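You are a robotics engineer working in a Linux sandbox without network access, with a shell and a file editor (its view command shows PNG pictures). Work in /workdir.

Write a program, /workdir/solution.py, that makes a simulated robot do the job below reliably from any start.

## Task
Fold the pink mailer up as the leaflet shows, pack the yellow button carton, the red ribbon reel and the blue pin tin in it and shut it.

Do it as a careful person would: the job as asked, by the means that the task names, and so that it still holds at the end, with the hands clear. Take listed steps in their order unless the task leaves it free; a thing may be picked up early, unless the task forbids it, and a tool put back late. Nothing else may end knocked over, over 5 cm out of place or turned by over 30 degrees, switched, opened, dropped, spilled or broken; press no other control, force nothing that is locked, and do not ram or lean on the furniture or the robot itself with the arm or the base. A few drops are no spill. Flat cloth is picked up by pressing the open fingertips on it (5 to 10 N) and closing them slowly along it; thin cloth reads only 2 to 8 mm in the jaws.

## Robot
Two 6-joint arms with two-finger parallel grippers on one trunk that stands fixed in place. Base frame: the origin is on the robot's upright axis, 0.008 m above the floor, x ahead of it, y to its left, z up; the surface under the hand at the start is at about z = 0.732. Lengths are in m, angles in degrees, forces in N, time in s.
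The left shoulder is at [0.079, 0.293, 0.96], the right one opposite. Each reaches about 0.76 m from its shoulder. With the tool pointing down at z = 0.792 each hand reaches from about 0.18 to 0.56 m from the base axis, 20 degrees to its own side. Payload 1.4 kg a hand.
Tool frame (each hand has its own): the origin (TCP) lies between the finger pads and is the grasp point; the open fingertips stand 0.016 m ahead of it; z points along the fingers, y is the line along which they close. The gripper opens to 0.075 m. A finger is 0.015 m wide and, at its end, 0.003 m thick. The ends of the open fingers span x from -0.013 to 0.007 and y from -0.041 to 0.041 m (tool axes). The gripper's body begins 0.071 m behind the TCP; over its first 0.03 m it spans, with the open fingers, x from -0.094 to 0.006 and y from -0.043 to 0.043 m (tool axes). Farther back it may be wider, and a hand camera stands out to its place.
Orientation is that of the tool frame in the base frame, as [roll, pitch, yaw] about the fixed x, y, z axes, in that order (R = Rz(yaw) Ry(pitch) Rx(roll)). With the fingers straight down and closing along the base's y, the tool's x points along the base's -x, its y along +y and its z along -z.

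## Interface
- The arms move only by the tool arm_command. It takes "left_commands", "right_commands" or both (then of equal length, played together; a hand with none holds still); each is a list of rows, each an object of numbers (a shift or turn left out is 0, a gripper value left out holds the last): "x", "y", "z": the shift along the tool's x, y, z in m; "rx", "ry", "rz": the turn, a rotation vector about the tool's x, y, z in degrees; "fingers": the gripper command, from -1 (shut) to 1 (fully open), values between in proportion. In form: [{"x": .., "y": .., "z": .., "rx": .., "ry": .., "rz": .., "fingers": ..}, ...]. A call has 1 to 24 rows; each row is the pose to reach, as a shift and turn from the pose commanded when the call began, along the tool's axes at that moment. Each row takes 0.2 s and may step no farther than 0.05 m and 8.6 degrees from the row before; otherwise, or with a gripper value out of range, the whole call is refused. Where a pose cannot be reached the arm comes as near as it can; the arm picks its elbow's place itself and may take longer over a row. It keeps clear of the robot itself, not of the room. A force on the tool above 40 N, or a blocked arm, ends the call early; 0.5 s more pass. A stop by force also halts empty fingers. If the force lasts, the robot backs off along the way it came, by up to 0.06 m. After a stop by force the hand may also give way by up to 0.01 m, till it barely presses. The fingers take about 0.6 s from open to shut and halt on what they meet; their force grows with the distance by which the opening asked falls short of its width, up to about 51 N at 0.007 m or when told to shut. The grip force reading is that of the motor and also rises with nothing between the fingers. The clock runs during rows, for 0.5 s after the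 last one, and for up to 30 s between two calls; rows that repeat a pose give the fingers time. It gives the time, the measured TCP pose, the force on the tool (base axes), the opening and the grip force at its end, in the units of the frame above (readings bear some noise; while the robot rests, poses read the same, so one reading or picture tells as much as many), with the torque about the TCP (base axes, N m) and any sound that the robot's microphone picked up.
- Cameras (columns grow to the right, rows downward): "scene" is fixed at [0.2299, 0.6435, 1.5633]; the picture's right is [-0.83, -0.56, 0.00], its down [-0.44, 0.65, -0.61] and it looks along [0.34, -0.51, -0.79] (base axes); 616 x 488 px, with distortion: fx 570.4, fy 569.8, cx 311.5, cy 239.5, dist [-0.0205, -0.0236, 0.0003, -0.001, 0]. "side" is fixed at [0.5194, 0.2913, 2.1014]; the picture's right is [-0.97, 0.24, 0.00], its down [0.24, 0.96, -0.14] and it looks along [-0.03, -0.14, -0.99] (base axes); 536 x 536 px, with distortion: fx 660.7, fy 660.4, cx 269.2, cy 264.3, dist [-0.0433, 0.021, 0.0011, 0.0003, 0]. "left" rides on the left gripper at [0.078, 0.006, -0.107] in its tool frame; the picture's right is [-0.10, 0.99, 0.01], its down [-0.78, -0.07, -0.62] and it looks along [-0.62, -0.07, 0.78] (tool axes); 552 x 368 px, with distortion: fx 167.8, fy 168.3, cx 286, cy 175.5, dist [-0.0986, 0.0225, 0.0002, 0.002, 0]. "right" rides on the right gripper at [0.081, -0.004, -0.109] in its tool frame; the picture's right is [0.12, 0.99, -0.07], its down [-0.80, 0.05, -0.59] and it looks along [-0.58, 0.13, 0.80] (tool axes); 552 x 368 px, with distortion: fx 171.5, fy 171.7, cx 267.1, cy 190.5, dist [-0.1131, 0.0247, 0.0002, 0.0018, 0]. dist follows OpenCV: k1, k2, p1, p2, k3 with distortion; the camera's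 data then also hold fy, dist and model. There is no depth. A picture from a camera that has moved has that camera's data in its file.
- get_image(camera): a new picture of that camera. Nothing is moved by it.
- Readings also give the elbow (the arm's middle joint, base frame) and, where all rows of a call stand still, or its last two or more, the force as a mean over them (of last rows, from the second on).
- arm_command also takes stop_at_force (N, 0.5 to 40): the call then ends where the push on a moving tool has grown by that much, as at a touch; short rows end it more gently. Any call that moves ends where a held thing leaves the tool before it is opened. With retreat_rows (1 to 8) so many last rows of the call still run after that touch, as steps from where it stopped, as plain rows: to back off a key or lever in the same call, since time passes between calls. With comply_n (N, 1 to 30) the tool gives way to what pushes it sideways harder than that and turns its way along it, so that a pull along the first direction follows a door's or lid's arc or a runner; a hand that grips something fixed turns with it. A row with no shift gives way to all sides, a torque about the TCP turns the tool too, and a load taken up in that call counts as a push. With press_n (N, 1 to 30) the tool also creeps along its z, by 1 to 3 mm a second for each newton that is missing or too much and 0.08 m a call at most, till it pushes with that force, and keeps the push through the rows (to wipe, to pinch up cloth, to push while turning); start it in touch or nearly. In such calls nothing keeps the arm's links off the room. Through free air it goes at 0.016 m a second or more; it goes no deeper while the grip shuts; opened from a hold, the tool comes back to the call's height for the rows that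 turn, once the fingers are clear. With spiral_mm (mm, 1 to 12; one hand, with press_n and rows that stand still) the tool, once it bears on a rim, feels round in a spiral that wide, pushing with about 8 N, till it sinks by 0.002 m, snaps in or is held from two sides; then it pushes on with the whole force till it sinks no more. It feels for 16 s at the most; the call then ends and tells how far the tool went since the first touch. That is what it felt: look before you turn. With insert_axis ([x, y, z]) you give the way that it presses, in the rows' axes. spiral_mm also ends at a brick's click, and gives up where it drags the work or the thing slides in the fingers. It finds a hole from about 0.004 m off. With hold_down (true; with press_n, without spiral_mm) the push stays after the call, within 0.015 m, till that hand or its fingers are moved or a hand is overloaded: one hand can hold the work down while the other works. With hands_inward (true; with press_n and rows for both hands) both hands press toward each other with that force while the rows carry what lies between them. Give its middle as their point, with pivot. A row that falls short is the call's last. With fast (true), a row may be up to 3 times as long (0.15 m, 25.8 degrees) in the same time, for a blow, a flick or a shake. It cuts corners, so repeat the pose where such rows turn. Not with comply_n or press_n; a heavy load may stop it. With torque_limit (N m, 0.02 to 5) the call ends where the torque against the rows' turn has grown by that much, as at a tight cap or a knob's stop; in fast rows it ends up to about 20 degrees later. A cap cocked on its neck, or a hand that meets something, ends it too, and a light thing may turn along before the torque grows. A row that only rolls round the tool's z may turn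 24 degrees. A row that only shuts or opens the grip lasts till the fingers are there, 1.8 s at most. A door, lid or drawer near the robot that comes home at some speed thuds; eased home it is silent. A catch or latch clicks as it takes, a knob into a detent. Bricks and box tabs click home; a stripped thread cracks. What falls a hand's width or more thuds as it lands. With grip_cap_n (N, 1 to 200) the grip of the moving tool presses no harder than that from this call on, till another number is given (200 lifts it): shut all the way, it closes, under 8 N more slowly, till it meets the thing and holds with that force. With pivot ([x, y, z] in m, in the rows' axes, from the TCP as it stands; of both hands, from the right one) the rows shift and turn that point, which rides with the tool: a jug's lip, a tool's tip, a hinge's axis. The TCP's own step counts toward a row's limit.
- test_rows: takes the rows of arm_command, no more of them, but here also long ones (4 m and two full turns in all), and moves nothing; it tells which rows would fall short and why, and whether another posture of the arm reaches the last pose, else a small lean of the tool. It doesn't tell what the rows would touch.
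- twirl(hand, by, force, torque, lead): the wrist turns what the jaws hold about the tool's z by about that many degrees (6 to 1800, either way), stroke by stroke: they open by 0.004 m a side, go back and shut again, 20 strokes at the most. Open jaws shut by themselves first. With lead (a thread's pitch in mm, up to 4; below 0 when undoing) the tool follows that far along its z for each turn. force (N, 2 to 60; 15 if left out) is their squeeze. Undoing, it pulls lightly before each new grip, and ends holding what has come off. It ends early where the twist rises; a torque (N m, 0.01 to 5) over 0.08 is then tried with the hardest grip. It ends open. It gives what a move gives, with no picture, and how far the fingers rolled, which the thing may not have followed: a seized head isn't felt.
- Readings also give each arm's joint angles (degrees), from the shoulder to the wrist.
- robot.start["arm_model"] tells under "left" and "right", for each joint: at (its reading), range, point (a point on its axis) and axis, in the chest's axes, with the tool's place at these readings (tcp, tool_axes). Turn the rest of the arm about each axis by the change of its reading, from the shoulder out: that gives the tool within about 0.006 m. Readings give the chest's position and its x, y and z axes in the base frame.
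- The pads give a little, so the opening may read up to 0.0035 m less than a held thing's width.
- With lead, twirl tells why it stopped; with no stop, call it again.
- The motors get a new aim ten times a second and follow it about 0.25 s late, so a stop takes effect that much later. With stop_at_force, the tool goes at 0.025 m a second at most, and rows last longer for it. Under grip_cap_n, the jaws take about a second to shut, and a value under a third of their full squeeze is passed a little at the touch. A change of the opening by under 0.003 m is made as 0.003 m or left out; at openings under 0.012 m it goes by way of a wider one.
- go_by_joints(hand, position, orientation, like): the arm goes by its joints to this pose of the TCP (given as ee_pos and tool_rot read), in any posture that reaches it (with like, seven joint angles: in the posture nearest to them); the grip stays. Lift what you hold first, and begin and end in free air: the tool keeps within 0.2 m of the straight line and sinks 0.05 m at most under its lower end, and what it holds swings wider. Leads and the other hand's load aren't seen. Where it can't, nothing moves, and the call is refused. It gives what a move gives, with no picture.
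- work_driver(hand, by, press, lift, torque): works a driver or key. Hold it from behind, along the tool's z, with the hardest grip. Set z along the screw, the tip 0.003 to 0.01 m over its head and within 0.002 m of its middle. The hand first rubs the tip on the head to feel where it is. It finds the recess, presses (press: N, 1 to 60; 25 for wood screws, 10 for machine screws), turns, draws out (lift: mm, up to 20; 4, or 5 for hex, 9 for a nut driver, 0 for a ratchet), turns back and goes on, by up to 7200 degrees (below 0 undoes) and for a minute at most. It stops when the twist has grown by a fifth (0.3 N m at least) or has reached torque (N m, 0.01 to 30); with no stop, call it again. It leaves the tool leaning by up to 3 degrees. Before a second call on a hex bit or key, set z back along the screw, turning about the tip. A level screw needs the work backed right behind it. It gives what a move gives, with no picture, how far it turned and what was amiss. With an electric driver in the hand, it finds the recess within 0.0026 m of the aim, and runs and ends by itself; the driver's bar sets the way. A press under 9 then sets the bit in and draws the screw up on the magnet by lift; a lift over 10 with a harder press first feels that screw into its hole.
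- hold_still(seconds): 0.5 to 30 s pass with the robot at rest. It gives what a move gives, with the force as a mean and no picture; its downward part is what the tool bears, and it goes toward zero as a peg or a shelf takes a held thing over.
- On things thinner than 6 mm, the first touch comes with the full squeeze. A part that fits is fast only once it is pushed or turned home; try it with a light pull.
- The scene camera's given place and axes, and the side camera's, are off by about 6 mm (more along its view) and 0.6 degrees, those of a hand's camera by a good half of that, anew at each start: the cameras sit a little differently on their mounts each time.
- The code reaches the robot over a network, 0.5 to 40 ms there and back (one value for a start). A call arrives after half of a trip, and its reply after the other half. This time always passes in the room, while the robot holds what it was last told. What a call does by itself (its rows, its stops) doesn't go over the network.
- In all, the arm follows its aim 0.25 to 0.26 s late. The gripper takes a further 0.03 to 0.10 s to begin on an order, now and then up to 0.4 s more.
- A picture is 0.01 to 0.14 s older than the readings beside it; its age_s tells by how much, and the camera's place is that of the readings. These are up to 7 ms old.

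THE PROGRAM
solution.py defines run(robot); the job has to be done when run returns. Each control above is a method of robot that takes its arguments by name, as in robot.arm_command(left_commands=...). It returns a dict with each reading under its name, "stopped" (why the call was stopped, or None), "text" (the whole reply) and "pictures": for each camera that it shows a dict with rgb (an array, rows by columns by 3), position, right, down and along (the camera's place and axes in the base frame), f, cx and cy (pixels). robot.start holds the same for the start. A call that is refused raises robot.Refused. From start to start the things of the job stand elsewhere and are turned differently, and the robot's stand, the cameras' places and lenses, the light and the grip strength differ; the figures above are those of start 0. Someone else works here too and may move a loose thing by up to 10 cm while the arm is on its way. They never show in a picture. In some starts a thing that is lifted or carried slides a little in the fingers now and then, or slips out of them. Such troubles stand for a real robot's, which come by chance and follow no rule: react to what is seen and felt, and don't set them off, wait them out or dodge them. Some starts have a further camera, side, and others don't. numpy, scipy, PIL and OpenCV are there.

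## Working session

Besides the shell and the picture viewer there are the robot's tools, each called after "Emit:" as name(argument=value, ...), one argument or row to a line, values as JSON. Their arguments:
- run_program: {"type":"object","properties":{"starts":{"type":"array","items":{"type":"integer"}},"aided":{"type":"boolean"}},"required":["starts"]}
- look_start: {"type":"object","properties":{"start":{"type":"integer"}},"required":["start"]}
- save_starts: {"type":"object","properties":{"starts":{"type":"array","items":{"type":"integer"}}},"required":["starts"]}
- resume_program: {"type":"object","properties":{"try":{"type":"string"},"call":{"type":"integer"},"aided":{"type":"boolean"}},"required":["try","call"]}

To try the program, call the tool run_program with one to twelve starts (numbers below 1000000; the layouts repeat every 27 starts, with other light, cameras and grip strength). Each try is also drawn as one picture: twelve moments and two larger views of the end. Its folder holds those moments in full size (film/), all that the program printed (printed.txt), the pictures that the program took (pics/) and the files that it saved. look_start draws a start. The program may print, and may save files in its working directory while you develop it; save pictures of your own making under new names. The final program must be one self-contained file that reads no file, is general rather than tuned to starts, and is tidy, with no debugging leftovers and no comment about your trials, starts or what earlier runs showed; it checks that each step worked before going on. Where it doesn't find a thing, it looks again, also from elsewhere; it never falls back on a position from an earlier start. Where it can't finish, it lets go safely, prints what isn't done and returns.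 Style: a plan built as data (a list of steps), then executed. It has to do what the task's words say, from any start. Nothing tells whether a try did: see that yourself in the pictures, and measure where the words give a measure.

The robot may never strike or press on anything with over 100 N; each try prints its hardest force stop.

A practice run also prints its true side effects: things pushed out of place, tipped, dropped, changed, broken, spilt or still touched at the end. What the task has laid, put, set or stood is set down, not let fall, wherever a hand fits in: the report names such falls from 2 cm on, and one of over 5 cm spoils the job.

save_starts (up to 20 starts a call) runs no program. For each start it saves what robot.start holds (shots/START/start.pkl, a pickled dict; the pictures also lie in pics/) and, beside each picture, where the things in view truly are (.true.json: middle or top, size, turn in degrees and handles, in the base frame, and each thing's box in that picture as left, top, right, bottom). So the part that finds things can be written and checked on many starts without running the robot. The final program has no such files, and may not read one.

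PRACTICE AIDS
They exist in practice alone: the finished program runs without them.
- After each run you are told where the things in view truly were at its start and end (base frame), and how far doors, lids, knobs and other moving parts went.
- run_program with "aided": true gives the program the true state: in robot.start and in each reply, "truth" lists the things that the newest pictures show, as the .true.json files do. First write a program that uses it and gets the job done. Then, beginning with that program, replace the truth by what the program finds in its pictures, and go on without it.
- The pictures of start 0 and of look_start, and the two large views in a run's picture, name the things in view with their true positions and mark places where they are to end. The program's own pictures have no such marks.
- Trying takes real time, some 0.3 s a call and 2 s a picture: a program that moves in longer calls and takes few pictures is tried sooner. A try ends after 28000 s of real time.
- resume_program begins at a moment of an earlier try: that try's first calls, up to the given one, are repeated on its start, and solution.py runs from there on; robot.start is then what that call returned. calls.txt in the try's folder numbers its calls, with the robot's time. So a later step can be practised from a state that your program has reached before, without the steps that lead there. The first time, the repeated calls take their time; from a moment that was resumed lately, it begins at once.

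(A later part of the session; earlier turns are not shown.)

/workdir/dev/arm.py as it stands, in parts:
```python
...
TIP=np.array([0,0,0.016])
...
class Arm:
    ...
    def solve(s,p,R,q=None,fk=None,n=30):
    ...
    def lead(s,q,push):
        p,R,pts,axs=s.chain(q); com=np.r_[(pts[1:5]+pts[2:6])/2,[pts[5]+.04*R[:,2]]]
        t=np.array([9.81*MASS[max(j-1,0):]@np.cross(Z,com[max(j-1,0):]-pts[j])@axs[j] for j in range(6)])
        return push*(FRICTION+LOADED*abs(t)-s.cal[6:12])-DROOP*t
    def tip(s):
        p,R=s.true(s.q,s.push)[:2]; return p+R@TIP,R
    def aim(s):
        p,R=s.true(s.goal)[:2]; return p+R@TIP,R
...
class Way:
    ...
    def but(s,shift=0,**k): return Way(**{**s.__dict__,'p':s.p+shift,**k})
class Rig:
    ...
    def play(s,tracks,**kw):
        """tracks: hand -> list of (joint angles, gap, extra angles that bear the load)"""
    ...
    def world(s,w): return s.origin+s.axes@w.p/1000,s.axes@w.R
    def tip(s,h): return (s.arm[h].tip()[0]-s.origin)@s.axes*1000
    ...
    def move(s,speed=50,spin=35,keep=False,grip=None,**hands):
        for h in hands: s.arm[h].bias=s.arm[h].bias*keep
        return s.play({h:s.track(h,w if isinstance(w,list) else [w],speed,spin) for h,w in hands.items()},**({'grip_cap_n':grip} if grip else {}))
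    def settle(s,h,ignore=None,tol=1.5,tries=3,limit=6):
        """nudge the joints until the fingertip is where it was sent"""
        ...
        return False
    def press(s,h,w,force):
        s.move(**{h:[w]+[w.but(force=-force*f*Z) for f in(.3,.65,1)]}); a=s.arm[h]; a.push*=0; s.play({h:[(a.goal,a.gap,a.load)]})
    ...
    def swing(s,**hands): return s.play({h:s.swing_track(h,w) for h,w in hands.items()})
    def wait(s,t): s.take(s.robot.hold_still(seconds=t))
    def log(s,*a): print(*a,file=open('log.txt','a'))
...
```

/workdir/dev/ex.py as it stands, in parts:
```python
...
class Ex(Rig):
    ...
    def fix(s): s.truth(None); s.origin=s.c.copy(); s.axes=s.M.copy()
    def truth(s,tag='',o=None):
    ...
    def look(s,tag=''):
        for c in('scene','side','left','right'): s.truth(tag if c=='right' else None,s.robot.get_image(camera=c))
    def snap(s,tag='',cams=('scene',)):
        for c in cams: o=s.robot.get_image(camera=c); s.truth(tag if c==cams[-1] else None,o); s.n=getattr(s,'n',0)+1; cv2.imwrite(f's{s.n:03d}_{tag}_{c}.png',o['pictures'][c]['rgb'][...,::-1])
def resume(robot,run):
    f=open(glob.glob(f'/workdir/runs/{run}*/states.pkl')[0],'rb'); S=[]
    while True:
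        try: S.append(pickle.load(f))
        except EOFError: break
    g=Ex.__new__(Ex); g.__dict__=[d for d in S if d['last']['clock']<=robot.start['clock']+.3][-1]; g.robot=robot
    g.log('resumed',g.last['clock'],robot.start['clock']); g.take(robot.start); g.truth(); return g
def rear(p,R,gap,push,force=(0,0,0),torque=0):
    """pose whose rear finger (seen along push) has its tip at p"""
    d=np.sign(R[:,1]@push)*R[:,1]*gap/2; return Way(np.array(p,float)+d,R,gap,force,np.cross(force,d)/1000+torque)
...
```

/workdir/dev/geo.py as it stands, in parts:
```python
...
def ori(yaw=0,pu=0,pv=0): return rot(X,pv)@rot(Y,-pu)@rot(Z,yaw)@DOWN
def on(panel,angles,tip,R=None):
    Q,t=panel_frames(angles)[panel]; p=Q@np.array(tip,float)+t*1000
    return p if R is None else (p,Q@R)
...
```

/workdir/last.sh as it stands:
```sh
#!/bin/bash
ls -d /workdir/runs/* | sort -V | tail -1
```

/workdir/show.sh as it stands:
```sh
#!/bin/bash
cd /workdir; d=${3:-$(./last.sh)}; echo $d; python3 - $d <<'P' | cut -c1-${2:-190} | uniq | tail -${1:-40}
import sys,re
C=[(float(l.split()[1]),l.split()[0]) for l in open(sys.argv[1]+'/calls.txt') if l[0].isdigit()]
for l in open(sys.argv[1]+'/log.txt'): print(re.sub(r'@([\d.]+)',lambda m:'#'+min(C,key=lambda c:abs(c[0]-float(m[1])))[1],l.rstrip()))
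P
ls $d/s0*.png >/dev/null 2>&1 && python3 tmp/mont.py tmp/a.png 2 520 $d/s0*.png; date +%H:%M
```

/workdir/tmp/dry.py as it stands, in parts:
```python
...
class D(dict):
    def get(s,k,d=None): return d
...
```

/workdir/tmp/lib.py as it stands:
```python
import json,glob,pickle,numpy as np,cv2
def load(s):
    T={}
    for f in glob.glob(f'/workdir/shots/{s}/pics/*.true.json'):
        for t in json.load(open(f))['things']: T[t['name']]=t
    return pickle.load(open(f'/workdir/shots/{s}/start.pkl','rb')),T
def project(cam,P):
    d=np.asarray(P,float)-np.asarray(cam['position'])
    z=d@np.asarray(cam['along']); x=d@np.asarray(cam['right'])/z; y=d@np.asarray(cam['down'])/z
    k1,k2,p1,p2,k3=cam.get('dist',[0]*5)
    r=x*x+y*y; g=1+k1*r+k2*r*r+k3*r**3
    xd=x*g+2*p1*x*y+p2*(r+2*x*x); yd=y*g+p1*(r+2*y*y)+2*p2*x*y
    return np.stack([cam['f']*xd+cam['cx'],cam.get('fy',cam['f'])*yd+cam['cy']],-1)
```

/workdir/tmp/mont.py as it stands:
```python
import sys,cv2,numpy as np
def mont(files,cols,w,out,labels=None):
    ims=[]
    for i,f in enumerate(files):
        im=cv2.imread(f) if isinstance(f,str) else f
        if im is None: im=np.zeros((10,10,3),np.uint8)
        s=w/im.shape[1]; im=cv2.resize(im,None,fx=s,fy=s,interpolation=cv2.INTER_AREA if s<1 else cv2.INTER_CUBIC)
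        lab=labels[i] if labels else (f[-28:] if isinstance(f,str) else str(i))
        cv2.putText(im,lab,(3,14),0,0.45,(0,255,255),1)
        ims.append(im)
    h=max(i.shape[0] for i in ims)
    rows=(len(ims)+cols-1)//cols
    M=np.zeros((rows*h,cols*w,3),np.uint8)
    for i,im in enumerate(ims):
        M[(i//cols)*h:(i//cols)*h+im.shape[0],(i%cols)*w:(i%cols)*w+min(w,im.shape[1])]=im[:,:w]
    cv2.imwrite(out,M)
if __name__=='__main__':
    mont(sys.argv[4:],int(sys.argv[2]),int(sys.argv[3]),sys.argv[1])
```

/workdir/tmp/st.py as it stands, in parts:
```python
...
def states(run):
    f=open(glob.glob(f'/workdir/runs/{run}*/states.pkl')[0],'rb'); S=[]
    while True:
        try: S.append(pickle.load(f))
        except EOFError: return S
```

```bash
cd /workdir && ./show.sh 40
```

```text
/workdir/runs/058_start7
resumed 13.1 13.1
 #12 c -11,2,0 5,0  | l 3,124,31 e3,-1,1 F0,0,-2 g0 r 3,-121,33 e3,4,3 F0,-1,-2 g0
above #17 c 0,0,0 5,0  | l -87,37,8 e3,-3,2 F-0,-0,-1 g74
press #18 c 0,0,0 5,0  | l -94,42,-1 e-3,2,-0 F3,-1,24 g74
bite #20 c -1,-1,0 6,0  | l -92,41,-2 e-7,1,-1 F-5,0,22 g65
8 #22 c -1,-1,0 6,0 front=11 | l -90,41,5 e-3,1,-1 F-3,-1,16 g64
20 #23 c -1,-1,0 6,0 front=24 | l -88,41,11 e-2,1,-2 F-3,-0,17 g64
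32 #24 c -1,-1,0 6,0 front=36 | l -84,40,17 e-0,0,-2 F-2,0,17 g63
45 #25 c -1,-1,0 6,0 front=12 | l -79,40,23 e0,0,-2 F-2,1,16 g64
45 #25 c -1,-1,0 6,0  | l -79,40,23 e0,0,-2 F-2,1,16 g64
rel #28 c -1,-1,0 6,0  | l -85,38,39 e1,-2,1 F-1,-1,-2 g75
12:27
```

View /workdir/tmp/a.png

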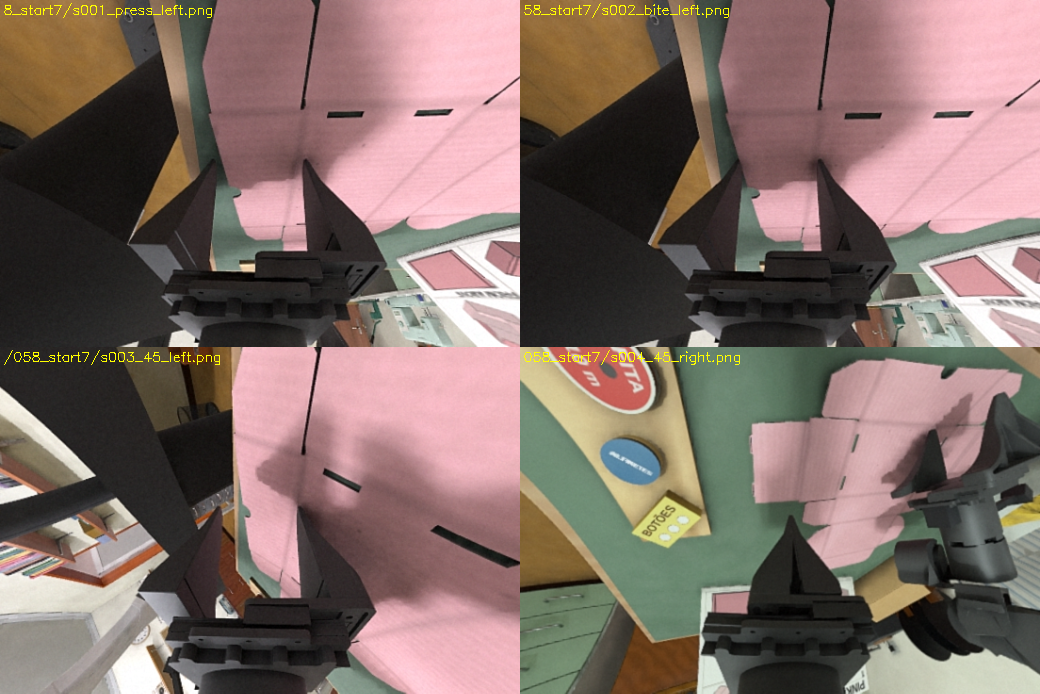

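```bash
cd /workdir && cat > dev/ops.py <<'E'
from ex import *
def prise(g,h,hinge,out,R0,width,top=42,force=18,tag=''):
    """pivot finger inside the hinge, the other outside the free edge"""
    ax=np.cross(out,Z); hinge=np.array(hinge,float)
    P=lambda w,t,gap=75,f=0,m=0,d=6:rear(hinge-d*out+w*Z,rot(ax,t)@R0,gap,out,-f*Z,m*ax)
    g.swing(**{h:P(45,-3)}); g.move(**{h:P(8,-3)}); g.settle(h,tol=2); g.truth(tag+'above')
    g.move(20,**{h:[P(1,-3),P(1,-3,75,4,-.15),P(1,-3,75,force*.55,-.25),P(1,-3,75,force,-.25)]}); g.truth('press')
    g.move(20,grip=20,**{h:[P(1,-3,x,force,-.25) for x in np.r_[np.arange(72,width+2,-3),width+1.5,width+1.5]]}); g.snap('bite',(h,))
    for t in np.linspace(0,top,5)[1:]:
        g.move(30,15,**{h:P(1+t/25,t,width+1.5-3.5*(t>20),force-2,.3,3)}); g.truth(str(t))
    g.wait(2)
    g.move(30,25,**{h:[P(2,top*.6,width-2,force*.6,0,3),P(2,top*.6,75,3,0,3),P(25,top*.6),P(50,0)]}); g.truth('rel')
E
cat > solution.py <<'E'
import sys; sys.path[:0]=['/workdir/dev']
from ops import *
def run(robot):
    g=resume(robot,'049'); g.fix()
    g.swing(right=Way((0,-200,100),ori(0,10,15)))
    prise(g,'left',(59,100,0),X,ori(-90,0,-5),61,50)
    prise(g,'left',(-59,40,0),-X,ori(-90,0,-12),62.3)
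E
python3 tmp/dry.py 049 12
```

```text
dry ok
```

Emit:
resume_program(
  try="058_start7",
  call=12,
  aided=true,
)

```text
start 7: the program ran to its end; ended at 57 s after 29 calls; force stops 0; side effects: none; picture: runs/059_start7/film.png
truly, at the start (base frame, m): pink mailer middle [0.348, 0.094, 0.741], turned -79.0 degrees; yellow button carton middle [0.457, -0.227, 0.757], turned 136.0 degrees; pink mailer inside top [0.352, 0.095, 0.742], turned -79.0 degrees; red ribbon reel middle [0.307, -0.225, 0.758], turned 7.0 degrees; blue pin tin middle [0.376, -0.238, 0.756], turned 52.0 degrees; pink mailer front wall middle [0.259, 0.077, 0.741], turned to 0.0 degrees (shut 90.0, open 0.0); pink mailer right front ear middle [0.283, -0.037, 0.741], turned to -0.0 degrees (shut 90.0, open 0.0); notions board middle [0.373, -0.232, 0.744], turned -87.0 degrees; pink mailer right outer wall middle [0.372, -0.028, 0.741], turned to -0.0 degrees (shut 90.0, open 0.0); pink mailer right wall top middle [0.379, -0.063, 0.741], turned to 0.0 degrees (shut 90.0, open 0.0); pink mailer right inner wall middle [0.385, -0.096, 0.741], turned to 0.0 degrees (shut 90.0, open 0.0); pink mailer left front ear middle [0.237, 0.191, 0.741], turned to -0.0 degrees (shut 90.0, open 0.0); pink mailer back wall middle [0.437, 0.112, 0.741], turned to -0.0 degrees (shut 90.0, open 0.0); pink mailer left outer wall middle [0.323, 0.217, 0.741], turned to -0.0 degrees (shut 90.0, open 0.0); pink mailer right back ear middle [0.458, -0.002, 0.741], turned to 0.0 degrees (shut 90.0, open 0.0); pink mailer left wall top middle [0.316, 0.251, 0.741], turned to 0.0 degrees (shut 90.0, open 0.0)
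truly, at the end (base frame, m): pink mailer middle [0.362, 0.104, 0.741], turned -83.0 degrees; yellow button carton middle [0.457, -0.227, 0.757], turned 136.0 degrees; pink mailer inside top [0.366, 0.105, 0.743], turned -83.0 degrees; red ribbon reel middle [0.307, -0.225, 0.758], turned 7.0 degrees; blue pin tin middle [0.376, -0.238, 0.756], turned 52.0 degrees; pink mailer front wall middle [0.272, 0.093, 0.741], turned to 0.0 degrees (shut 90.0, open 0.0); pink mailer left front ear middle [0.258, 0.208, 0.741], turned to 0.0 degrees (shut 90.0, open 0.0); pink mailer right inner wall middle [0.387, -0.088, 0.741], turned to -0.0 degrees (shut 90.0, open 0.0); pink mailer right wall top middle [0.382, -0.054, 0.741], turned to 0.1 degrees (shut 90.0, open 0.0); pink mailer left outer wall middle [0.346, 0.228, 0.741], turned to 0.0 degrees (shut 90.0, open 0.0); pink mailer right outer wall middle [0.378, -0.02, 0.741], turned to -0.0 degrees (shut 90.0, open 0.0); pink mailer left wall top middle [0.341, 0.263, 0.741], turned to 0.1 degrees (shut 90.0, open 0.0); notions board middle [0.373, -0.232, 0.744], turned -87.0 degrees; pink mailer right front ear middle [0.288, -0.022, 0.741], turned to 0.0 degrees (shut 90.0, open 0.0); pink mailer right back ear middle [0.465, 0.001, 0.741], turned to 0.0 degrees (shut 90.0, open 0.0); pink mailer left inner wall middle [0.337, 0.297, 0.741], turned to 0.0 degrees (shut 90.0, open 0.0)
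truly, parts that move: pink mailer front wall turns from 90 (shut) to 0 (open) degrees: 0 at the start, -0.1 to 0 on the way, 0 at the end; pink mailer right front ear turns from 90 (shut) to 0 (open) degrees: -0 at the start, -0 to -0 on the way, 0 at the end; pink mailer right outer wall turns from 90 (shut) to 0 (open) degrees: -0 at the start, -0 to -0 on the way, -0 at the end; pink mailer right wall top turns from 90 (shut) to 0 (open) degrees: 0 at the start, 0 to 0.1 on the way, 0.1 at the end; pink mailer right inner wall turns from 90 (shut) to 0 (open) degrees: 0 at the start, 0 to 0 on the way, -0 at the end; pink mailer left front ear turns from 90 (shut) to 0 (open) degrees: -0 at the start, -0 to -0 on the way, 0 at the end; pink mailer back wall turns from 90 (shut) to 0 (open) degrees: -0 at the start, -0 to -0 on the way, -0 at the end; pink mailer left outer wall turns from 90 (shut) to 0 (open) degrees: -0 at the start, -0 to -0 on the way, 0 at the end
```

```bash
cd /workdir && ./show.sh 40
```

```text
/workdir/runs/059_start7
resumed 13.1 13.1
 #12 c -11,2,0 5,0  | l 3,124,31 e3,-1,1 F0,0,-2 g0 r 3,-121,33 e3,4,3 F0,-1,-2 g0
above #18 c 0,0,0 5,0  | l 92,98,7 e1,-2,1 F-3,2,0 g73
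press #19 c 0,0,0 5,0  | l 95,98,1 e4,-2,2 F-4,-1,22 g72
bite #20 c -0,-1,0 5,0  | l 95,98,-0 e11,-2,0 F4,-1,14 g63
12.5 #22 c -0,-1,0 5,0  | l 94,97,8 e8,-3,0 F3,-1,11 g62
25.0 #23 c 0,0,0 5,0  | l 90,97,14 e7,-3,-1 F4,-1,9 g59
37.5 #24 c -2,-1,0 6,0  | l 81,98,18 e2,-2,-3 F5,-1,8 g59
50.0 #25 c -2,-1,0 6,0  | l 74,99,21 e-1,-1,-5 F3,-0,11 g59
rel #27 c -7,-2,0 7,0  | l 96,100,51 e6,-0,1 F-3,1,0 g75
above #32 c -7,-2,0 7,0  | l -87,36,8 e4,-4,2 F-1,2,2 g75
press #33 c -7,-2,0 7,0  | l -92,39,1 e-1,-1,2 F3,2,26 g74
bite #34 c -7,-2,0 7,0  | l -94,37,-0 e-9,-3,1 F-1,0,24 g64
10.5 #36 c -7,-2,0 7,0  | l -94,37,7 e-6,-3,-1 F-2,-1,17 g63
21.0 #37 c -7,-2,0 7,0  | l -90,37,11 e-5,-3,-1 F-2,-1,16 g60
31.5 #38 c -7,-2,0 7,0  | l -86,37,16 e-4,-3,-2 F-2,0,15 g60
42.0 #39 c -7,-2,0 7,0  | l -82,37,21 e-4,-3,-2 F-4,-0,16 g59
rel #41 c -7,-2,0 7,0  | l -93,39,50 e-3,-1,-0 F3,-1,0 g75
12:29
```

```bash
cd /workdir && python3 - <<'E'
s=open('dev/arm.py').read()
s=s.replace("    def press(s,h,w,force):","""    def creep(s,h,w,part=.35):
        '''come to a pose with every joint running one way, and take out the lag that shows on the way'''
        a=s.arm[h]; p,R=s.world(w); end,e=a.solve(p-R@TIP,R); d=end-a.goal; a.way=w
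        if e>0.01: raise RuntimeError(f'UNREACHABLE creep {h} {e} {end.round()}')
        short=lambda f,k:end-np.sign(d)*np.maximum(abs(d)*f,k*RUN_UP)
        s.play({h:[(q,w.gap,0*d) for q in np.r_[np.linspace(a.goal,short(1,2.5),3)[1:],np.linspace(short(1,2.5),short(part,1),6)[1:]]]})
        a.bias=a.goal-a.q-a.cal[6:12]*a.push
        s.play({h:[(q,w.gap,a.bias*f) for q,f in zip(np.linspace(a.goal,end,5)[1:],(.25,.5,.75,1))]})
    def press(s,h,w,force):""").replace("LAG=np","RUN_UP=np.array([.4,.4,.4,.8,.8,.8])\nLAG=np")
open('dev/arm.py','w').write(s)
E
cat > solution.py <<'E'
import sys; sys.path[:0]=['/workdir/dev']
from ops import *
def run(robot):
    g=resume(robot,'049'); g.fix(); r=np.random.default_rng(1); np.set_printoptions(precision=2)
    for h,sg in(('left',1),('right',-1)):
        a=g.arm[h]; E=lambda:((a.tip()[0]-a.aim()[0])@g.axes*1000).round(1); J=lambda:(a.q+a.cal[6:12]*a.push-a.goal)
        g.swing(left=Way((0,200,100),ori(0,10,-15)),right=Way((0,-200,100),ori(0,10,15)))
        for k in range(4):
            w=Way((r.uniform(-80,100),sg*r.uniform(0,120),25),ori(-90*sg*(k%2),r.uniform(-5,20),-sg*r.uniform(10,40)),40)
            g.swing(**{h:w.but(50*Z)}); g.move(**{h:w.but(20*Z)}); e0=E(); g.creep(h,w); e1=E(); j=J()*a.push; b=a.bias*a.push
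            a.push*=0; bias=0
            for _ in range(2):
                F=a.lead(a.goal,1)-a.lead(a.goal,0)
                g.play({h:[(a.goal,a.gap,bias+F*A*(-1)**i) for i,A in enumerate(np.r_[np.linspace(1.9,.6,11),0]) for _ in(0,1)]}); bias=bias-J(); e2=E() if _==0 else e2
            g.log(h[0],e0,'creep',e1,j,'dither',e2,E())
E
python3 tmp/dry.py 049 12
```

```text
dry ok
```

Emit:
resume_program(
  try="059_start7",
  call=12,
  aided=true,
)

```text
start 7: the program ran to its end; ended at 156 s after 50 calls; force stops 0; side effects: none; picture: runs/060_start7/film.png
truly, at the start (base frame, m): pink mailer middle [0.348, 0.094, 0.741], turned -79.0 degrees; yellow button carton middle [0.457, -0.227, 0.757], turned 136.0 degrees; pink mailer inside top [0.352, 0.095, 0.742], turned -79.0 degrees; red ribbon reel middle [0.307, -0.225, 0.758], turned 7.0 degrees; blue pin tin middle [0.376, -0.238, 0.756], turned 52.0 degrees; pink mailer front wall middle [0.259, 0.077, 0.741], turned to 0.0 degrees (shut 90.0, open 0.0); pink mailer right front ear middle [0.283, -0.037, 0.741], turned to -0.0 degrees (shut 90.0, open 0.0); notions board middle [0.373, -0.232, 0.744], turned -87.0 degrees; pink mailer right outer wall middle [0.372, -0.028, 0.741], turned to -0.0 degrees (shut 90.0, open 0.0); pink mailer right wall top middle [0.379, -0.063, 0.741], turned to 0.0 degrees (shut 90.0, open 0.0); pink mailer right inner wall middle [0.385, -0.096, 0.741], turned to 0.0 degrees (shut 90.0, open 0.0); pink mailer left front ear middle [0.237, 0.191, 0.741], turned to -0.0 degrees (shut 90.0, open 0.0); pink mailer back wall middle [0.437, 0.112, 0.741], turned to -0.0 degrees (shut 90.0, open 0.0); pink mailer left outer wall middle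 [0.323, 0.217, 0.741], turned to -0.0 degrees (shut 90.0, open 0.0); pink mailer right back ear middle [0.458, -0.002, 0.741], turned to 0.0 degrees (shut 90.0, open 0.0); pink mailer left wall top middle [0.316, 0.251, 0.741], turned to 0.0 degrees (shut 90.0, open 0.0)
truly, at the end (base frame, m): pink mailer middle [0.368, 0.106, 0.741], turned -84.0 degrees; yellow button carton middle [0.457, -0.227, 0.757], turned 136.0 degrees; pink mailer inside top [0.372, 0.106, 0.743], turned -84.0 degrees; red ribbon reel middle [0.307, -0.225, 0.758], turned 7.0 degrees; blue pin tin middle [0.376, -0.238, 0.756], turned 52.0 degrees; pink mailer right front ear middle [0.291, -0.019, 0.741], turned to 0.0 degrees (shut 90.0, open 0.0); pink mailer right outer wall middle [0.38, -0.019, 0.741], turned to 0.0 degrees (shut 90.0, open 0.0); pink mailer right wall top middle [0.384, -0.053, 0.741], turned to 0.1 degrees (shut 90.0, open 0.0); pink mailer right inner wall middle [0.387, -0.087, 0.741], turned to -0.0 degrees (shut 90.0, open 0.0); pink mailer left inner wall middle [0.348, 0.299, 0.741], turned to 0.0 degrees (shut 90.0, open 0.0); pink mailer left wall top middle [0.352, 0.265, 0.741], turned to 0.1 degrees (shut 90.0, open 0.0); pink mailer front wall middle [0.278, 0.097, 0.741], turned to 0.0 degrees (shut 90.0, open 0.0); pink mailer left outer wall middle [0.355, 0.23, 0.741], turned to -0.0 degrees (shut 90.0, open 0.0); pink mailer right back ear middle [0.468, -0.001, 0.741], turned to 0.0 degrees (shut 90.0, open 0.0); pink mailer left back ear middle [0.445, 0.23, 0.741], turned to 0.0 degrees (shut 90.0, open 0.0); pink mailer left front ear middle [0.267, 0.212, 0.741], turned to 0.0 degrees (shut 90.0, open 0.0)
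truly, parts that move: pink mailer front wall turns from 90 (shut) to 0 (open) degrees: 0 at the start, 0 to 0 on the way, 0 at the end; pink mailer right front ear turns from 90 (shut) to 0 (open) degrees: -0 at the start, -0 to -0 on the way, 0 at the end; pink mailer right outer wall turns from 90 (shut) to 0 (open) degrees: -0 at the start, -0 to -0 on the way, 0 at the end; pink mailer right wall top turns from 90 (shut) to 0 (open) degrees: 0 at the start, 0 to 0.1 on the way, 0.1 at the end; pink mailer right inner wall turns from 90 (shut) to 0 (open) degrees: 0 at the start, 0 to 0 on the way, -0 at the end; pink mailer left front ear turns from 90 (shut) to 0 (open) degrees: -0 at the start, -0 to -0 on the way, 0 at the end; pink mailer back wall turns from 90 (shut) to 0 (open) degrees: -0 at the start, -0 to -0 on the way, -0 at the end; pink mailer left outer wall turns from 90 (shut) to 0 (open) degrees: -0 at the start, -0 to -0 on the way, -0 at the end
```

```bash
cd /workdir && ./show.sh 8
```

```text
/workdir/runs/060_start7
l [-2.1 -0.  -0.4] creep [-0.5 -0.1 -1. ] [ 0.03  0.21 -0.05 -0.02  0.04 -0.3 ] dither [1.7 0.5 1.5] [-4.8 -1.2 -5.4]
l [-4.6  0.5 -2.3] creep [-0.2 -0.2  0.5] [-0.   -0.15  0.04 -0.12 -0.12 -0.32] dither [-0.2  1.7 -2.4] [-0.6 -2.6  1.6]
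l [-2.   1.3 -0.1] creep [-0.5  1.3 -2.4] [-0.13  0.32  0.2   0.34  0.   -0.09] dither [-0.2  0.3  0.2] [-0.8  1.7  2.1]
l [-1.7  2.3 -1.1] creep [-1.3 -0.  -0.2] [-0.05 -0.21  0.46  0.39 -0.21  0.18] dither [ 2.   0.6 -1.2] [-3.6  0.9  1.6]
r [-6.   1.5 -1.1] creep [1.7 0.2 1.7] [-0.19 -0.03 -0.35 -0.25 -0.17 -0.05] dither [ 0.2 -0.3  2.1] [-0.8  1.4 -0.4]
r [-1.7 -2.7 -2.6] creep [-1.1 -0.8 -2.6] [-0.02  0.15  0.36  0.35 -0.08 -0.21] dither [4.6 2.7 6. ] [-5.3 -6.8 -4.7]
r [-2.  -2.2 -3.4] creep [-0.4 -0.6 -1.4] [-0.14  0.39 -0.39 -0.36 -0.33 -0.05] dither [-1.4 -4.4 -4.4] [3.6 7.6 8.7]
r [-1.3 -1.9 -1. ] creep [ 0.8  0.4 -0.9] [-0.13  0.21 -0.11  0.15 -0.21 -0.21] dither [ 1.  -0.8  1.9] [-1.2  0.7 -3. ]
12:32
```

```bash
cd /workdir && cat > dev/ops.py <<'E'
from ex import *
def prise(g,h,hinge,out,R0,width,top=42,wide=75,force=18,tag=''):
    """pivot finger inside the hinge, the other outside the free edge"""
    ax=np.cross(out,Z); hinge=np.array(hinge,float); a=g.arm[h]; g.fix()
    P=lambda w,t,gap=wide,f=0,m=0,d=6:rear(hinge-d*out+w*Z,rot(ax,t)@R0,gap,out,-f*Z,m*ax)
    g.swing(**{h:P(45,-2)}); g.move(**{h:P(20,-2)}); g.creep(h,P(0,-2)); g.truth(tag+'above'); a.push*=0
    g.move(keep=True,**{h:[P(0,-2,wide,force*k,-.2*k) for k in(.2,.55,1)]}); g.snap('press',(h,))
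    g.move(keep=True,grip=20,**{h:[P(0,-2,x,force,-.2) for x in np.r_[np.arange(wide-3,width+2,-3),width+1.5,width+1.5]]}); g.snap('bite',(h,))
    for t in np.linspace(0,top,5)[1:]:
        g.move(30,15,keep=True,**{h:P(1+t/25,t,width+1.5-3.5*(t>25),force-2,.3,3)}); g.truth(str(t))
    g.wait(2)
    g.move(30,25,**{h:[P(2,top*.6,width-2,force*.6,0,3),P(2,top*.6,75,3,0,3),P(25,top*.6),P(50,0)]}); g.truth('rel')
E
cat > solution.py <<'E'
import sys; sys.path[:0]=['/workdir/dev']
from ops import *
def run(robot):
    g=resume(robot,'049'); g.fix()
    g.swing(right=Way((0,-200,100),ori(0,10,15)))
    prise(g,'left',(59,101,0),X,ori(-90,0,-5),61,50,70)
    prise(g,'left',(-59,40,0),-X,ori(-90,0,-12),62.3)
E
python3 tmp/dry.py 049 12
```

```text
dry ok
```

Emit:
resume_program(
  try="059_start7",
  call=12,
  aided=true,
)

```text
start 7: the program ran to its end; ended at 58 s after 29 calls; force stops 0; side effects: none; picture: runs/061_start7/film.png
truly, at the start (base frame, m): pink mailer middle [0.348, 0.094, 0.741], turned -79.0 degrees; yellow button carton middle [0.457, -0.227, 0.757], turned 136.0 degrees; pink mailer inside top [0.352, 0.095, 0.742], turned -79.0 degrees; red ribbon reel middle [0.307, -0.225, 0.758], turned 7.0 degrees; blue pin tin middle [0.376, -0.238, 0.756], turned 52.0 degrees; pink mailer front wall middle [0.259, 0.077, 0.741], turned to 0.0 degrees (shut 90.0, open 0.0); pink mailer right front ear middle [0.283, -0.037, 0.741], turned to -0.0 degrees (shut 90.0, open 0.0); notions board middle [0.373, -0.232, 0.744], turned -87.0 degrees; pink mailer right outer wall middle [0.372, -0.028, 0.741], turned to -0.0 degrees (shut 90.0, open 0.0); pink mailer right wall top middle [0.379, -0.063, 0.741], turned to 0.0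 degrees (shut 90.0, open 0.0); pink mailer right inner wall middle [0.385, -0.096, 0.741], turned to 0.0 degrees (shut 90.0, open 0.0); pink mailer left front ear middle [0.237, 0.191, 0.741], turned to -0.0 degrees (shut 90.0, open 0.0); pink mailer back wall middle [0.437, 0.112, 0.741], turned to -0.0 degrees (shut 90.0, open 0.0); pink mailer left outer wall middle [0.323, 0.217, 0.741], turned to -0.0 degrees (shut 90.0, open 0.0); pink mailer right back ear middle [0.458, -0.002, 0.741], turned to 0.0 degrees (shut 90.0, open 0.0); pink mailer left wall top middle [0.316, 0.251, 0.741], turned to 0.0 degrees (shut 90.0, open 0.0)
truly, at the end (base frame, m): pink mailer middle [0.37, 0.107, 0.741], turned -84.0 degrees; yellow button carton middle [0.457, -0.227, 0.757], turned 136.0 degrees; pink mailer inside top [0.374, 0.107, 0.743], turned -84.0 degrees; red ribbon reel middle [0.307, -0.225, 0.758], turned 7.0 degrees; blue pin tin middle [0.376, -0.238, 0.756], turned 52.0 degrees; pink mailer front wall middle [0.28, 0.098, 0.744], turned to 6.3 degrees (shut 90.0, open 0.0); pink mailer left front ear middle [0.27, 0.214, 0.744], turned to 0.0 degrees (shut 90.0, open 0.0); pink mailer right inner wall middle [0.389, -0.086, 0.741], turned to -0.0 degrees (shut 90.0, open 0.0); pink mailer right wall top middle [0.385, -0.052, 0.741], turned to 0.1 degrees (shut 90.0, open 0.0); pink mailer left outer wall middle [0.358, 0.231, 0.741], turned to 0.1 degrees (shut 90.0, open 0.0); pink mailer right outer wall middle [0.382, -0.018, 0.741], turned to 0.0 degrees (shut 90.0, open 0.0); pink mailer left wall top middle [0.355, 0.266, 0.741], turned to 0.1 degrees (shut 90.0, open 0.0); pink mailer right front ear middle [0.293, -0.017, 0.744], turned to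 0.0 degrees (shut 90.0, open 0.0); notions board middle [0.373, -0.232, 0.744], turned -87.0 degrees; pink mailer right back ear middle [0.47, 0.0, 0.741], turned to 0.0 degrees (shut 90.0, open 0.0); pink mailer left inner wall middle [0.351, 0.3, 0.741], turned to -0.0 degrees (shut 90.0, open 0.0)
truly, parts that move: pink mailer front wall turns from 90 (shut) to 0 (open) degrees: 0 at the start, 0 to 24.9 on the way, 6.3 at the end; pink mailer right front ear turns from 90 (shut) to 0 (open) degrees: -0 at the start, -0 to -0 on the way, 0 at the end; pink mailer right outer wall turns from 90 (shut) to 0 (open) degrees: -0 at the start, -0 to -0 on the way, 0 at the end; pink mailer right wall top turns from 90 (shut) to 0 (open) degrees: 0 at the start, 0 to 0.1 on the way, 0.1 at the end; pink mailer right inner wall turns from 90 (shut) to 0 (open) degrees: 0 at the start, 0 to 0 on the way, -0 at the end; pink mailer left front ear turns from 90 (shut) to 0 (open) degrees: -0 at the start, -0 to -0 on the way, 0 at the end; pink mailer back wall turns from 90 (shut) to 0 (open) degrees: -0 at the start, -0 to 1 on the way, 0 at the end; pink mailer left outer wall turns from 90 (shut) to 0 (open) degrees: -0 at the start, -0 to 0.1 on the way, 0.1 at the end
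```

```bash
cd /workdir && ./show.sh 16
```

```text
/workdir/runs/061_start7
above #17 c 0,0,0 5,0  | l 88,101,1 e0,-0,2 F0,-0,2 g71
press #18 c 0,0,0 5,0  | l 88,101,-1 e0,-0,-0 F1,0,14 g71
bite #20 c 0,0,0 5,0  | l 88,100,-1 e3,-1,0 F4,0,15 g64
12.5 #22 c 0,0,0 5,0  | l 86,100,7 e-0,-1,-1 F2,-1,11 g62
25.0 #23 c 0,0,0 5,0  | l 83,99,14 e-1,-2,-1 F2,-1,11 g62
37.5 #24 c 0,0,0 5,0  | l 77,99,18 e-3,-2,-2 F2,0,10 g58
50.0 #25 c 0,0,0 5,0  | l 71,100,22 e-3,-1,-4 F-2,-1,17 g58
rel #27 c 0,0,0 6,0  | l 91,100,50 e3,-1,-0 F-3,0,1 g71
above #31 c 0,0,0 6,0  | l -91,41,-0 e-0,1,1 F-1,1,4 g74
press #32 c 0,0,0 6,0  | l -93,42,-1 e-2,2,0 F-0,1,13 g74
bite #34 c -1,0,0 6,0  | l -89,42,-1 e-4,2,0 F-5,0,21 g66
10.5 #36 c -1,0,0 6,0 front=14 | l -89,42,6 e-1,2,-1 F-2,1,15 g65
21.0 #37 c -1,0,0 6,0 front=25 | l -86,42,12 e0,2,-1 F-2,0,17 g64
31.5 #38 c 1,-0,0 6,0 front=6 | l -83,41,16 e-1,1,-2 F-2,1,16 g60
42.0 #39 c 1,-0,0 6,0  | l -79,41,20 e-1,1,-3 F-2,1,16 g60
rel #41 c 1,-0,0 6,0  | l -93,42,49 e-3,2,-1 F3,-1,-2 g75
12:33
```

```bash
cd /workdir && cat > tmp/crop.py <<'E'
import sys,cv2,numpy as np
x0,y0,x1,y1,z=map(int,sys.argv[1:6])
cv2.imwrite('/workdir/tmp/a.png',np.hstack([cv2.resize(cv2.imread(f)[y0:y1,x0:x1],None,fx=z,fy=z,interpolation=cv2.INTER_CUBIC) for f in sys.argv[6:]]))
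E
python3 tmp/crop.py 200 130 350 210 3 runs/061_start7/s00[124]*
```

```text
(no output)
```

View /workdir/tmp/a.png

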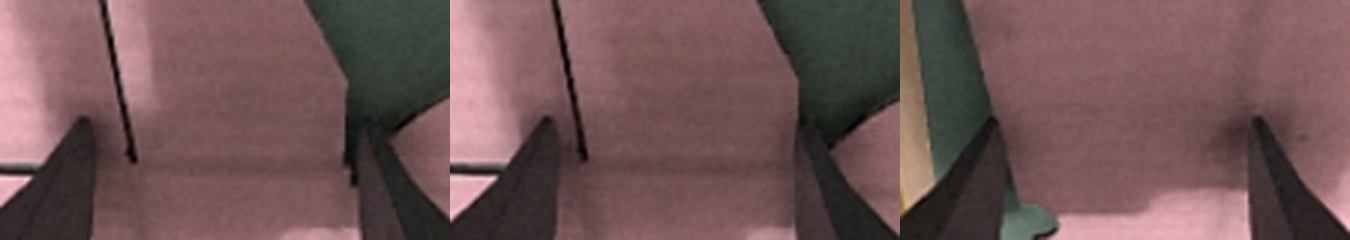

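```bash
cd /workdir && cat > solution.py <<'E'
import sys; sys.path[:0]=['/workdir/dev']
from ops import *
def run(robot):
    g=resume(robot,'049'); g.fix(); h='left'; a=g.arm[h]
    g.swing(right=Way((0,-200,100),ori(0,10,15)))
    for hinge,out,width,wide in(((59,101,0),X,61,70),((-59,40,0),-X,62.3,75)):
      for lean in(-10,3,15,28):
        row=[]; ax=np.cross(out,Z); R0=ori(-90,0,-lean)
        P=lambda w,t,gap=wide,f=0,m=0,d=6:rear(hinge-d*out+w*Z,rot(ax,t)@R0,gap,out,-f*Z,m*ax)
        g.swing(left=P(40,-2))
        for m in(-.2,-.6):
          for grip in(6,10,16):
            g.fix(); g.move(left=P(15,-2)); g.creep(h,P(0,-2)); a.push*=0
            g.move(keep=True,grip=grip,left=[P(0,-2,wide,22*k,m*k) for k in(.2,.55,1)]+[P(0,-2,x,22,m) for x in np.r_[np.arange(wide-3,width+1,-3),width,width]]); w=a.width
            g.move(30,15,keep=True,left=[P(0,-2,width,22,0),P(1,9,width,20,.3,5)]); row.append('%2.0f(%.0f)'%(g.ang['back' if out[0]>0 else 'front'],w))
            g.move(30,25,left=[P(1,5,width,12),P(1,5,wide,3),P(15,-2)])
        g.log(width,lean,*row)
E
python3 tmp/dry.py 049 12
```

```text
dry ok
```

Emit:
resume_program(
  try="059_start7",
  call=12,
  aided=true,
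)

```text
start 7: the program crashed; ended at 359 s after 228 calls; force stops 0; side effects: notions mailer is still touched; picture: runs/062_start7/film.png
truly, at the start (base frame, m): pink mailer middle [0.348, 0.094, 0.741], turned -79.0 degrees; yellow button carton middle [0.457, -0.227, 0.757], turned 136.0 degrees; pink mailer inside top [0.352, 0.095, 0.742], turned -79.0 degrees; red ribbon reel middle [0.307, -0.225, 0.758], turned 7.0 degrees; blue pin tin middle [0.376, -0.238, 0.756], turned 52.0 degrees; pink mailer front wall middle [0.259, 0.077, 0.741], turned to 0.0 degrees (shut 90.0, open 0.0); pink mailer right front ear middle [0.283, -0.037, 0.741], turned to -0.0 degrees (shut 90.0, open 0.0); notions board middle [0.373, -0.232, 0.744], turned -87.0 degrees; pink mailer right outer wall middle [0.372, -0.028, 0.741], turned to -0.0 degrees (shut 90.0, open 0.0); pink mailer right wall top middle [0.379, -0.063, 0.741], turned to 0.0 degrees (shut 90.0, open 0.0); pink mailer right inner wall middle [0.385, -0.096, 0.741], turned to 0.0 degrees (shut 90.0, open 0.0); pink mailer left front ear middle [0.237, 0.191, 0.741], turned to -0.0 degrees (shut 90.0, open 0.0); pink mailer back wall middle [0.437, 0.112, 0.741], turned to -0.0 degrees (shut 90.0, open 0.0); pink mailer left outer wall middle [0.323, 0.217, 0.741], turned to -0.0 degrees (shut 90.0, open 0.0); pink mailer right back ear middle [0.458, -0.002, 0.741], turned to 0.0 degrees (shut 90.0, open 0.0); pink mailer left wall top middle [0.316, 0.251, 0.741], turned to 0.0 degrees (shut 90.0, open 0.0)
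truly, at the end (base frame, m): pink mailer middle [0.349, 0.101, 0.741], turned -79.0 degrees; yellow button carton middle [0.457, -0.227, 0.757], turned 136.0 degrees; pink mailer inside top [0.353, 0.102, 0.743], turned -79.0 degrees; red ribbon reel middle [0.307, -0.225, 0.758], turned 7.0 degrees; blue pin tin middle [0.376, -0.238, 0.756], turned 52.0 degrees; pink mailer front wall middle [0.261, 0.084, 0.741], turned to 0.1 degrees (shut 90.0, open 0.0); pink mailer left front ear middle [0.24, 0.198, 0.741], turned to 0.1 degrees (shut 90.0, open 0.0); pink mailer right inner wall middle [0.386, -0.089, 0.741], turned to -0.0 degrees (shut 90.0, open 0.0); pink mailer left outer wall middle [0.326, 0.224, 0.741], turned to 0.0 degrees (shut 90.0, open 0.0); pink mailer right wall top middle [0.38, -0.056, 0.741], turned to 0.1 degrees (shut 90.0, open 0.0); pink mailer right outer wall middle [0.373, -0.021, 0.741], turned to 0.1 degrees (shut 90.0, open 0.0); pink mailer left wall top middle [0.319, 0.258, 0.741], turned to 0.3 degrees (shut 90.0, open 0.0); pink mailer right front ear middle [0.284, -0.03, 0.741], turned to 0.1 degrees (shut 90.0, open 0.0); notions board middle [0.373, -0.232, 0.744], turned -87.0 degrees; pink mailer right back ear middle [0.459, 0.004, 0.741], turned to 0.5 degrees (shut 90.0, open 0.0); pink mailer left inner wall middle [0.312, 0.292, 0.741], turned to 0.0 degrees (shut 90.0, open 0.0)
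truly, parts that move: pink mailer front wall turns from 90 (shut) to 0 (open) degrees: 0 at the start, 0 to 13.9 on the way, 0.1 at the end; pink mailer right front ear turns from 90 (shut) to 0 (open) degrees: -0 at the start, -0 to 0.1 on the way, 0.1 at the end; pink mailer right outer wall turns from 90 (shut) to 0 (open) degrees: -0 at the start, -0 to 0.2 on the way, 0.1 at the end; pink mailer right wall top turns from 90 (shut) to 0 (open) degrees: 0 at the start, 0 to 0.1 on the way, 0.1 at the end; pink mailer right inner wall turns from 90 (shut) to 0 (open) degrees: 0 at the start, 0 to 0 on the way, -0 at the end; pink mailer left front ear turns from 90 (shut) to 0 (open) degrees: -0 at the start, -0 to 0.1 on the way, 0.1 at the end; pink mailer back wall turns from 90 (shut) to 0 (open) degrees: -0 at the start, -0 to 12.9 on the way, 0 at the end; pink mailer left outer wall turns from 90 (shut) to 0 (open) degrees: -0 at the start, -0 to -0 on the way, 0 at the end
Traceback (most recent call last):
  File "solution.py", line 14, in run
    g.move(keep=True,grip=grip,left=[P(0,-2,wide,22*k,m*k) for k in(.2,.55,1)]+[P(0,-2,x,22,m) for x in np.r_[np.arange(wide-3,width+1,-3),width,width]]); w=a.width
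    ~~~~~~^^^^^^^^^^^^^^^^^^^^^^^^^^^^^^^^^^^^^^^^^^^^^^^^^^^^^^^^^^^^^^^^^^^^^^^^^^^^^^^^^^^^^^^^^^^^^^^^^^^^^^^^^^^^^^^^^^^^^^^^^^^^^^^^^^^^^^^^^^^^^^^
  File "/workdir/dev/arm.py", line 110, in move
    return s.play({h:s.track(h,w if isinstance(w,list) else [w],speed,spin) for h,w in hands.items()},**({'grip_cap_n':grip} if grip else {}))
           ~~~~~~^^^^^^^^^^^^^^^^^^^^^^^^^^^^^^^^^^^^^^^^^^^^^^^^^^^^^^^^^^^^^^^^^^^^^^^^^^^^^^^^^^^^^^^^^^^^^^^^^^^^^^^^^^^^^^^^^^^^^^^^^^^^^
  File "/workdir/dev/ex.py", line 25, in play
    if (not r and 'stop_at_force' not in kw) or any('out of reach' in k for k in s.last): s.truth('ABORT'); raise RuntimeError('abort')
                                                                                                            ^^^^^^^^^^^^^^^^^^^^^^^^^^^
RuntimeError: abort
```

```bash
cd /workdir && ./show.sh 8
```

```text
/workdir/runs/062_start7
61 -10 -0(64)  0(67)  0(65)  1(66) -0(64)  0(66)
61 3  0(63)  0(68)  1(68)  0(67) -0(68)  0(68)
61 15  0(64) -0(65)  0(66)  0(65) -0(64)  0(67)
61 28  0(65)  0(63)  0(67) -0(64)  0(64)  0(65)
62.3 -10  0(68)  0(68)  0(68)  0(67)  0(68)  0(69)
62.3 3  0(67)  0(66)  0(65)  0(67)  0(65)  0(66)
EXTRA {'left hand out of reach, approached as far as the arm can': "row 3 (row 3: the arm would meet the robot's body; short by 0.013 m and 3.0 degrees)"}
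ABORT #240 c 0,0,0 11,0  | l -91,41,-1 e-7,1,0 F1,1,13 g74
12:41
```

```bash
cd /workdir && cat tmp/st.py | head -12; python3 - <<'E'
import sys; sys.path[:0]=['dev','tmp']
from st import *
S=states('062'); out=[]
for d in S:
    w=d['arm']['left'].way
    if abs(w.force[2]+20)<.1:
        n='pink mailer '+('back' if w.p[0]>0 else 'front')+' wall'
        out.append(([t['now'] for t in d['last']['truth'] if t['name']==n]+[np.nan])[0])
print(np.round(out).reshape(-1,6))
E
```

```text
import sys,pickle,glob; sys.path[:0]=['/workdir/dev']
from ex import *
def states(run):
    f=open(glob.glob(f'/workdir/runs/{run}*/states.pkl')[0],'rb'); S=[]
    while True:
        try: S.append(pickle.load(f))
        except EOFError: return S
[[11. 12. 12. 12. 12. 12.]
 [12. 13. 13.  0.  0. 13.]
 [ 0. 10. 11.  8. 10. 12.]
 [10. 10. 10. 10. 10. 10.]
 [13. 13. 14. 13. 13. 14.]
 [13. 13. 13. 13. 13. 13.]]
```

```bash
cd /workdir && cat > dev/ops.py <<'E'
from ex import *
def prise(g,h,hinge,out,R0,width,top=42,wide=75,force=20,grip=9):
    """pivot finger inside the hinge, the other outside the free edge"""
    ax=np.cross(out,Z); hinge=np.array(hinge,float); a=g.arm[h]; g.fix()
    P=lambda w,t,gap=wide,f=0,m=0,d=6:rear(hinge-d*out+w*Z,rot(ax,t)@R0,gap,out,-f*Z,m*ax)
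    g.swing(**{h:P(45,-2)}); g.move(**{h:P(20,-2)}); g.creep(h,P(0,-2)); a.push*=0
    g.move(keep=True,grip=grip,**{h:[P(0,-2,wide,force*k,-.3*k) for k in(.2,.55,1)]+[P(0,-2,x,force,-.3) for x in np.r_[np.arange(wide-3,width+1,-3),width,width]]}); g.truth('bite')
    for t in np.linspace(0,top,5)[1:]:
        g.move(30,15,keep=True,**{h:P(1+t/25,t,width-3.5*(t>20),force-t/5,.3,4)}); g.truth(str(t))
    g.wait(2)
    g.move(30,25,**{h:[P(2,top*.6,width-2,force*.4,0,3),P(2,top*.6,wide,3,0,3),P(25,top*.6),P(50,0)]}); g.truth('rel')
E
cat > solution.py <<'E'
import sys; sys.path[:0]=['/workdir/dev']
from ops import *
def run(robot):
    g=resume(robot,'049'); g.fix()
    g.swing(right=Way((0,-200,100),ori(0,10,15)))
    for lean in(28,-10,-10):
        prise(g,'left',(59,101,0),X,ori(-90,0,-lean),61,55,70)
        if g.ang.get('back',99)>12: break
    else: return
    W=lambda th,v=110,f=0:Way(on('lid',dict(back=th),(np.interp(th,(100,120,135),(200,185,150)),v-np.interp(th,(100,135),(0,20)),-3)),ori(0,22,-42),0,f*rot(Y,-th)@Z)
    H=Way((0,-125,1),ori(0,10,38))
    g.move(left=g.arm['left'].way.but((0,30,50))); g.swing(right=H.but(40*Z),left=W(25,170).but(50*Z)); g.press('right',H,20); g.truth('hold'); g.fix()
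    g.move(left=[W(5,165),W(4,115)]); g.snap('under',('right',))
    for ts in((15,30,40,50,60,70,80,90),(100,110),(120,130),(140,),(147,)):
        g.move(80,left=[W(t,110,1.2) for t in ts]); g.look(str(ts[-1]))
        if abs(g.yaw)>16: return
    g.wait(5); g.snap('over',('right','scene'))
    g.move(80,left=[W(t) for t in(130,115,100,85,70)]); g.look('rel'); g.snap('rel')
E
python3 tmp/dry.py 049 12
```

```text
dry ok
```

Emit:
resume_program(
  try="059_start7",
  call=12,
  aided=true,
)

```text
start 7: the program ran to its end; ended at 77 s after 34 calls; force stops 0; side effects: none; picture: runs/063_start7/film.png
truly, at the start (base frame, m): pink mailer middle [0.348, 0.094, 0.741], turned -79.0 degrees; yellow button carton middle [0.457, -0.227, 0.757], turned 136.0 degrees; pink mailer inside top [0.352, 0.095, 0.742], turned -79.0 degrees; red ribbon reel middle [0.307, -0.225, 0.758], turned 7.0 degrees; blue pin tin middle [0.376, -0.238, 0.756], turned 52.0 degrees; pink mailer front wall middle [0.259, 0.077, 0.741], turned to 0.0 degrees (shut 90.0, open 0.0); pink mailer right front ear middle [0.283, -0.037, 0.741], turned to -0.0 degrees (shut 90.0, open 0.0); notions board middle [0.373, -0.232, 0.744], turned -87.0 degrees; pink mailer right outer wall middle [0.372, -0.028, 0.741], turned to -0.0 degrees (shut 90.0, open 0.0); pink mailer right wall top middle [0.379, -0.063, 0.741], turned to 0.0 degrees (shut 90.0, open 0.0); pink mailer right inner wall middle [0.385, -0.096, 0.741], turned to 0.0 degrees (shut 90.0, open 0.0); pink mailer left front ear middle [0.237, 0.191, 0.741], turned to -0.0 degrees (shut 90.0, open 0.0); pink mailer back wall middle [0.437, 0.112, 0.741], turned to -0.0 degrees (shut 90.0, open 0.0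); pink mailer left outer wall middle [0.323, 0.217, 0.741], turned to -0.0 degrees (shut 90.0, open 0.0); pink mailer right back ear middle [0.458, -0.002, 0.741], turned to 0.0 degrees (shut 90.0, open 0.0); pink mailer left wall top middle [0.316, 0.251, 0.741], turned to 0.0 degrees (shut 90.0, open 0.0)
truly, at the end (base frame, m): pink mailer middle [0.371, 0.106, 0.741], turned -85.0 degrees; yellow button carton middle [0.457, -0.227, 0.757], turned 136.0 degrees; pink mailer inside top [0.375, 0.107, 0.743], turned -85.0 degrees; red ribbon reel middle [0.307, -0.225, 0.758], turned 7.0 degrees; blue pin tin middle [0.376, -0.238, 0.756], turned 52.0 degrees; pink mailer left back ear middle [0.449, 0.23, 0.742], turned to 0.3 degrees (shut 90.0, open 0.0); pink mailer left lid wing middle [0.54, 0.228, 0.744], turned to 0.0 degrees (shut 90.0, open 0.0); pink mailer left outer wall middle [0.359, 0.231, 0.741], turned to 0.0 degrees (shut 90.0, open 0.0); pink mailer back wall middle [0.461, 0.115, 0.742], turned to 1.2 degrees (shut 90.0, open 0.0); pink mailer right inner wall middle [0.389, -0.087, 0.741], turned to -0.0 degrees (shut 90.0, open 0.0); pink mailer right wall top middle [0.385, -0.053, 0.741], turned to 0.1 degrees (shut 90.0, open 0.0); pink mailer left wall top middle [0.356, 0.266, 0.741], turned to 0.1 degrees (shut 90.0, open 0.0); pink mailer right outer wall middle [0.382, -0.018, 0.741], turned to 0.0 degrees (shut 90.0, open 0.0); pink mailer lid middle [0.549, 0.123, 0.744], turned to 0.1 degrees (shut 90.0, open 0.0); pink mailer left inner wall middle [0.353, 0.3, 0.741], turned to 0.0 degrees (shut 90.0, open 0.0); notions board middle [0.373, -0.232, 0.744], turned -87.0 degrees
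truly, parts that move: pink mailer front wall turns from 90 (shut) to 0 (open) degrees: 0 at the start, 0 to 0 on the way, 0 at the end; pink mailer right front ear turns from 90 (shut) to 0 (open) degrees: -0 at the start, -0 to -0 on the way, 0 at the end; pink mailer right outer wall turns from 90 (shut) to 0 (open) degrees: -0 at the start, -0 to -0 on the way, 0 at the end; pink mailer right wall top turns from 90 (shut) to 0 (open) degrees: 0 at the start, 0 to 0.1 on the way, 0.1 at the end; pink mailer right inner wall turns from 90 (shut) to 0 (open) degrees: 0 at the start, 0 to 0 on the way, -0 at the end; pink mailer left front ear turns from 90 (shut) to 0 (open) degrees: -0 at the start, -0 to 0.1 on the way, 0.1 at the end; pink mailer back wall turns from 90 (shut) to 0 (open) degrees: -0 at the start, -0 to 17.5 on the way, 1.2 at the end; pink mailer left outer wall turns from 90 (shut) to 0 (open) degrees: -0 at the start, -0 to -0 on the way, 0 at the end
```

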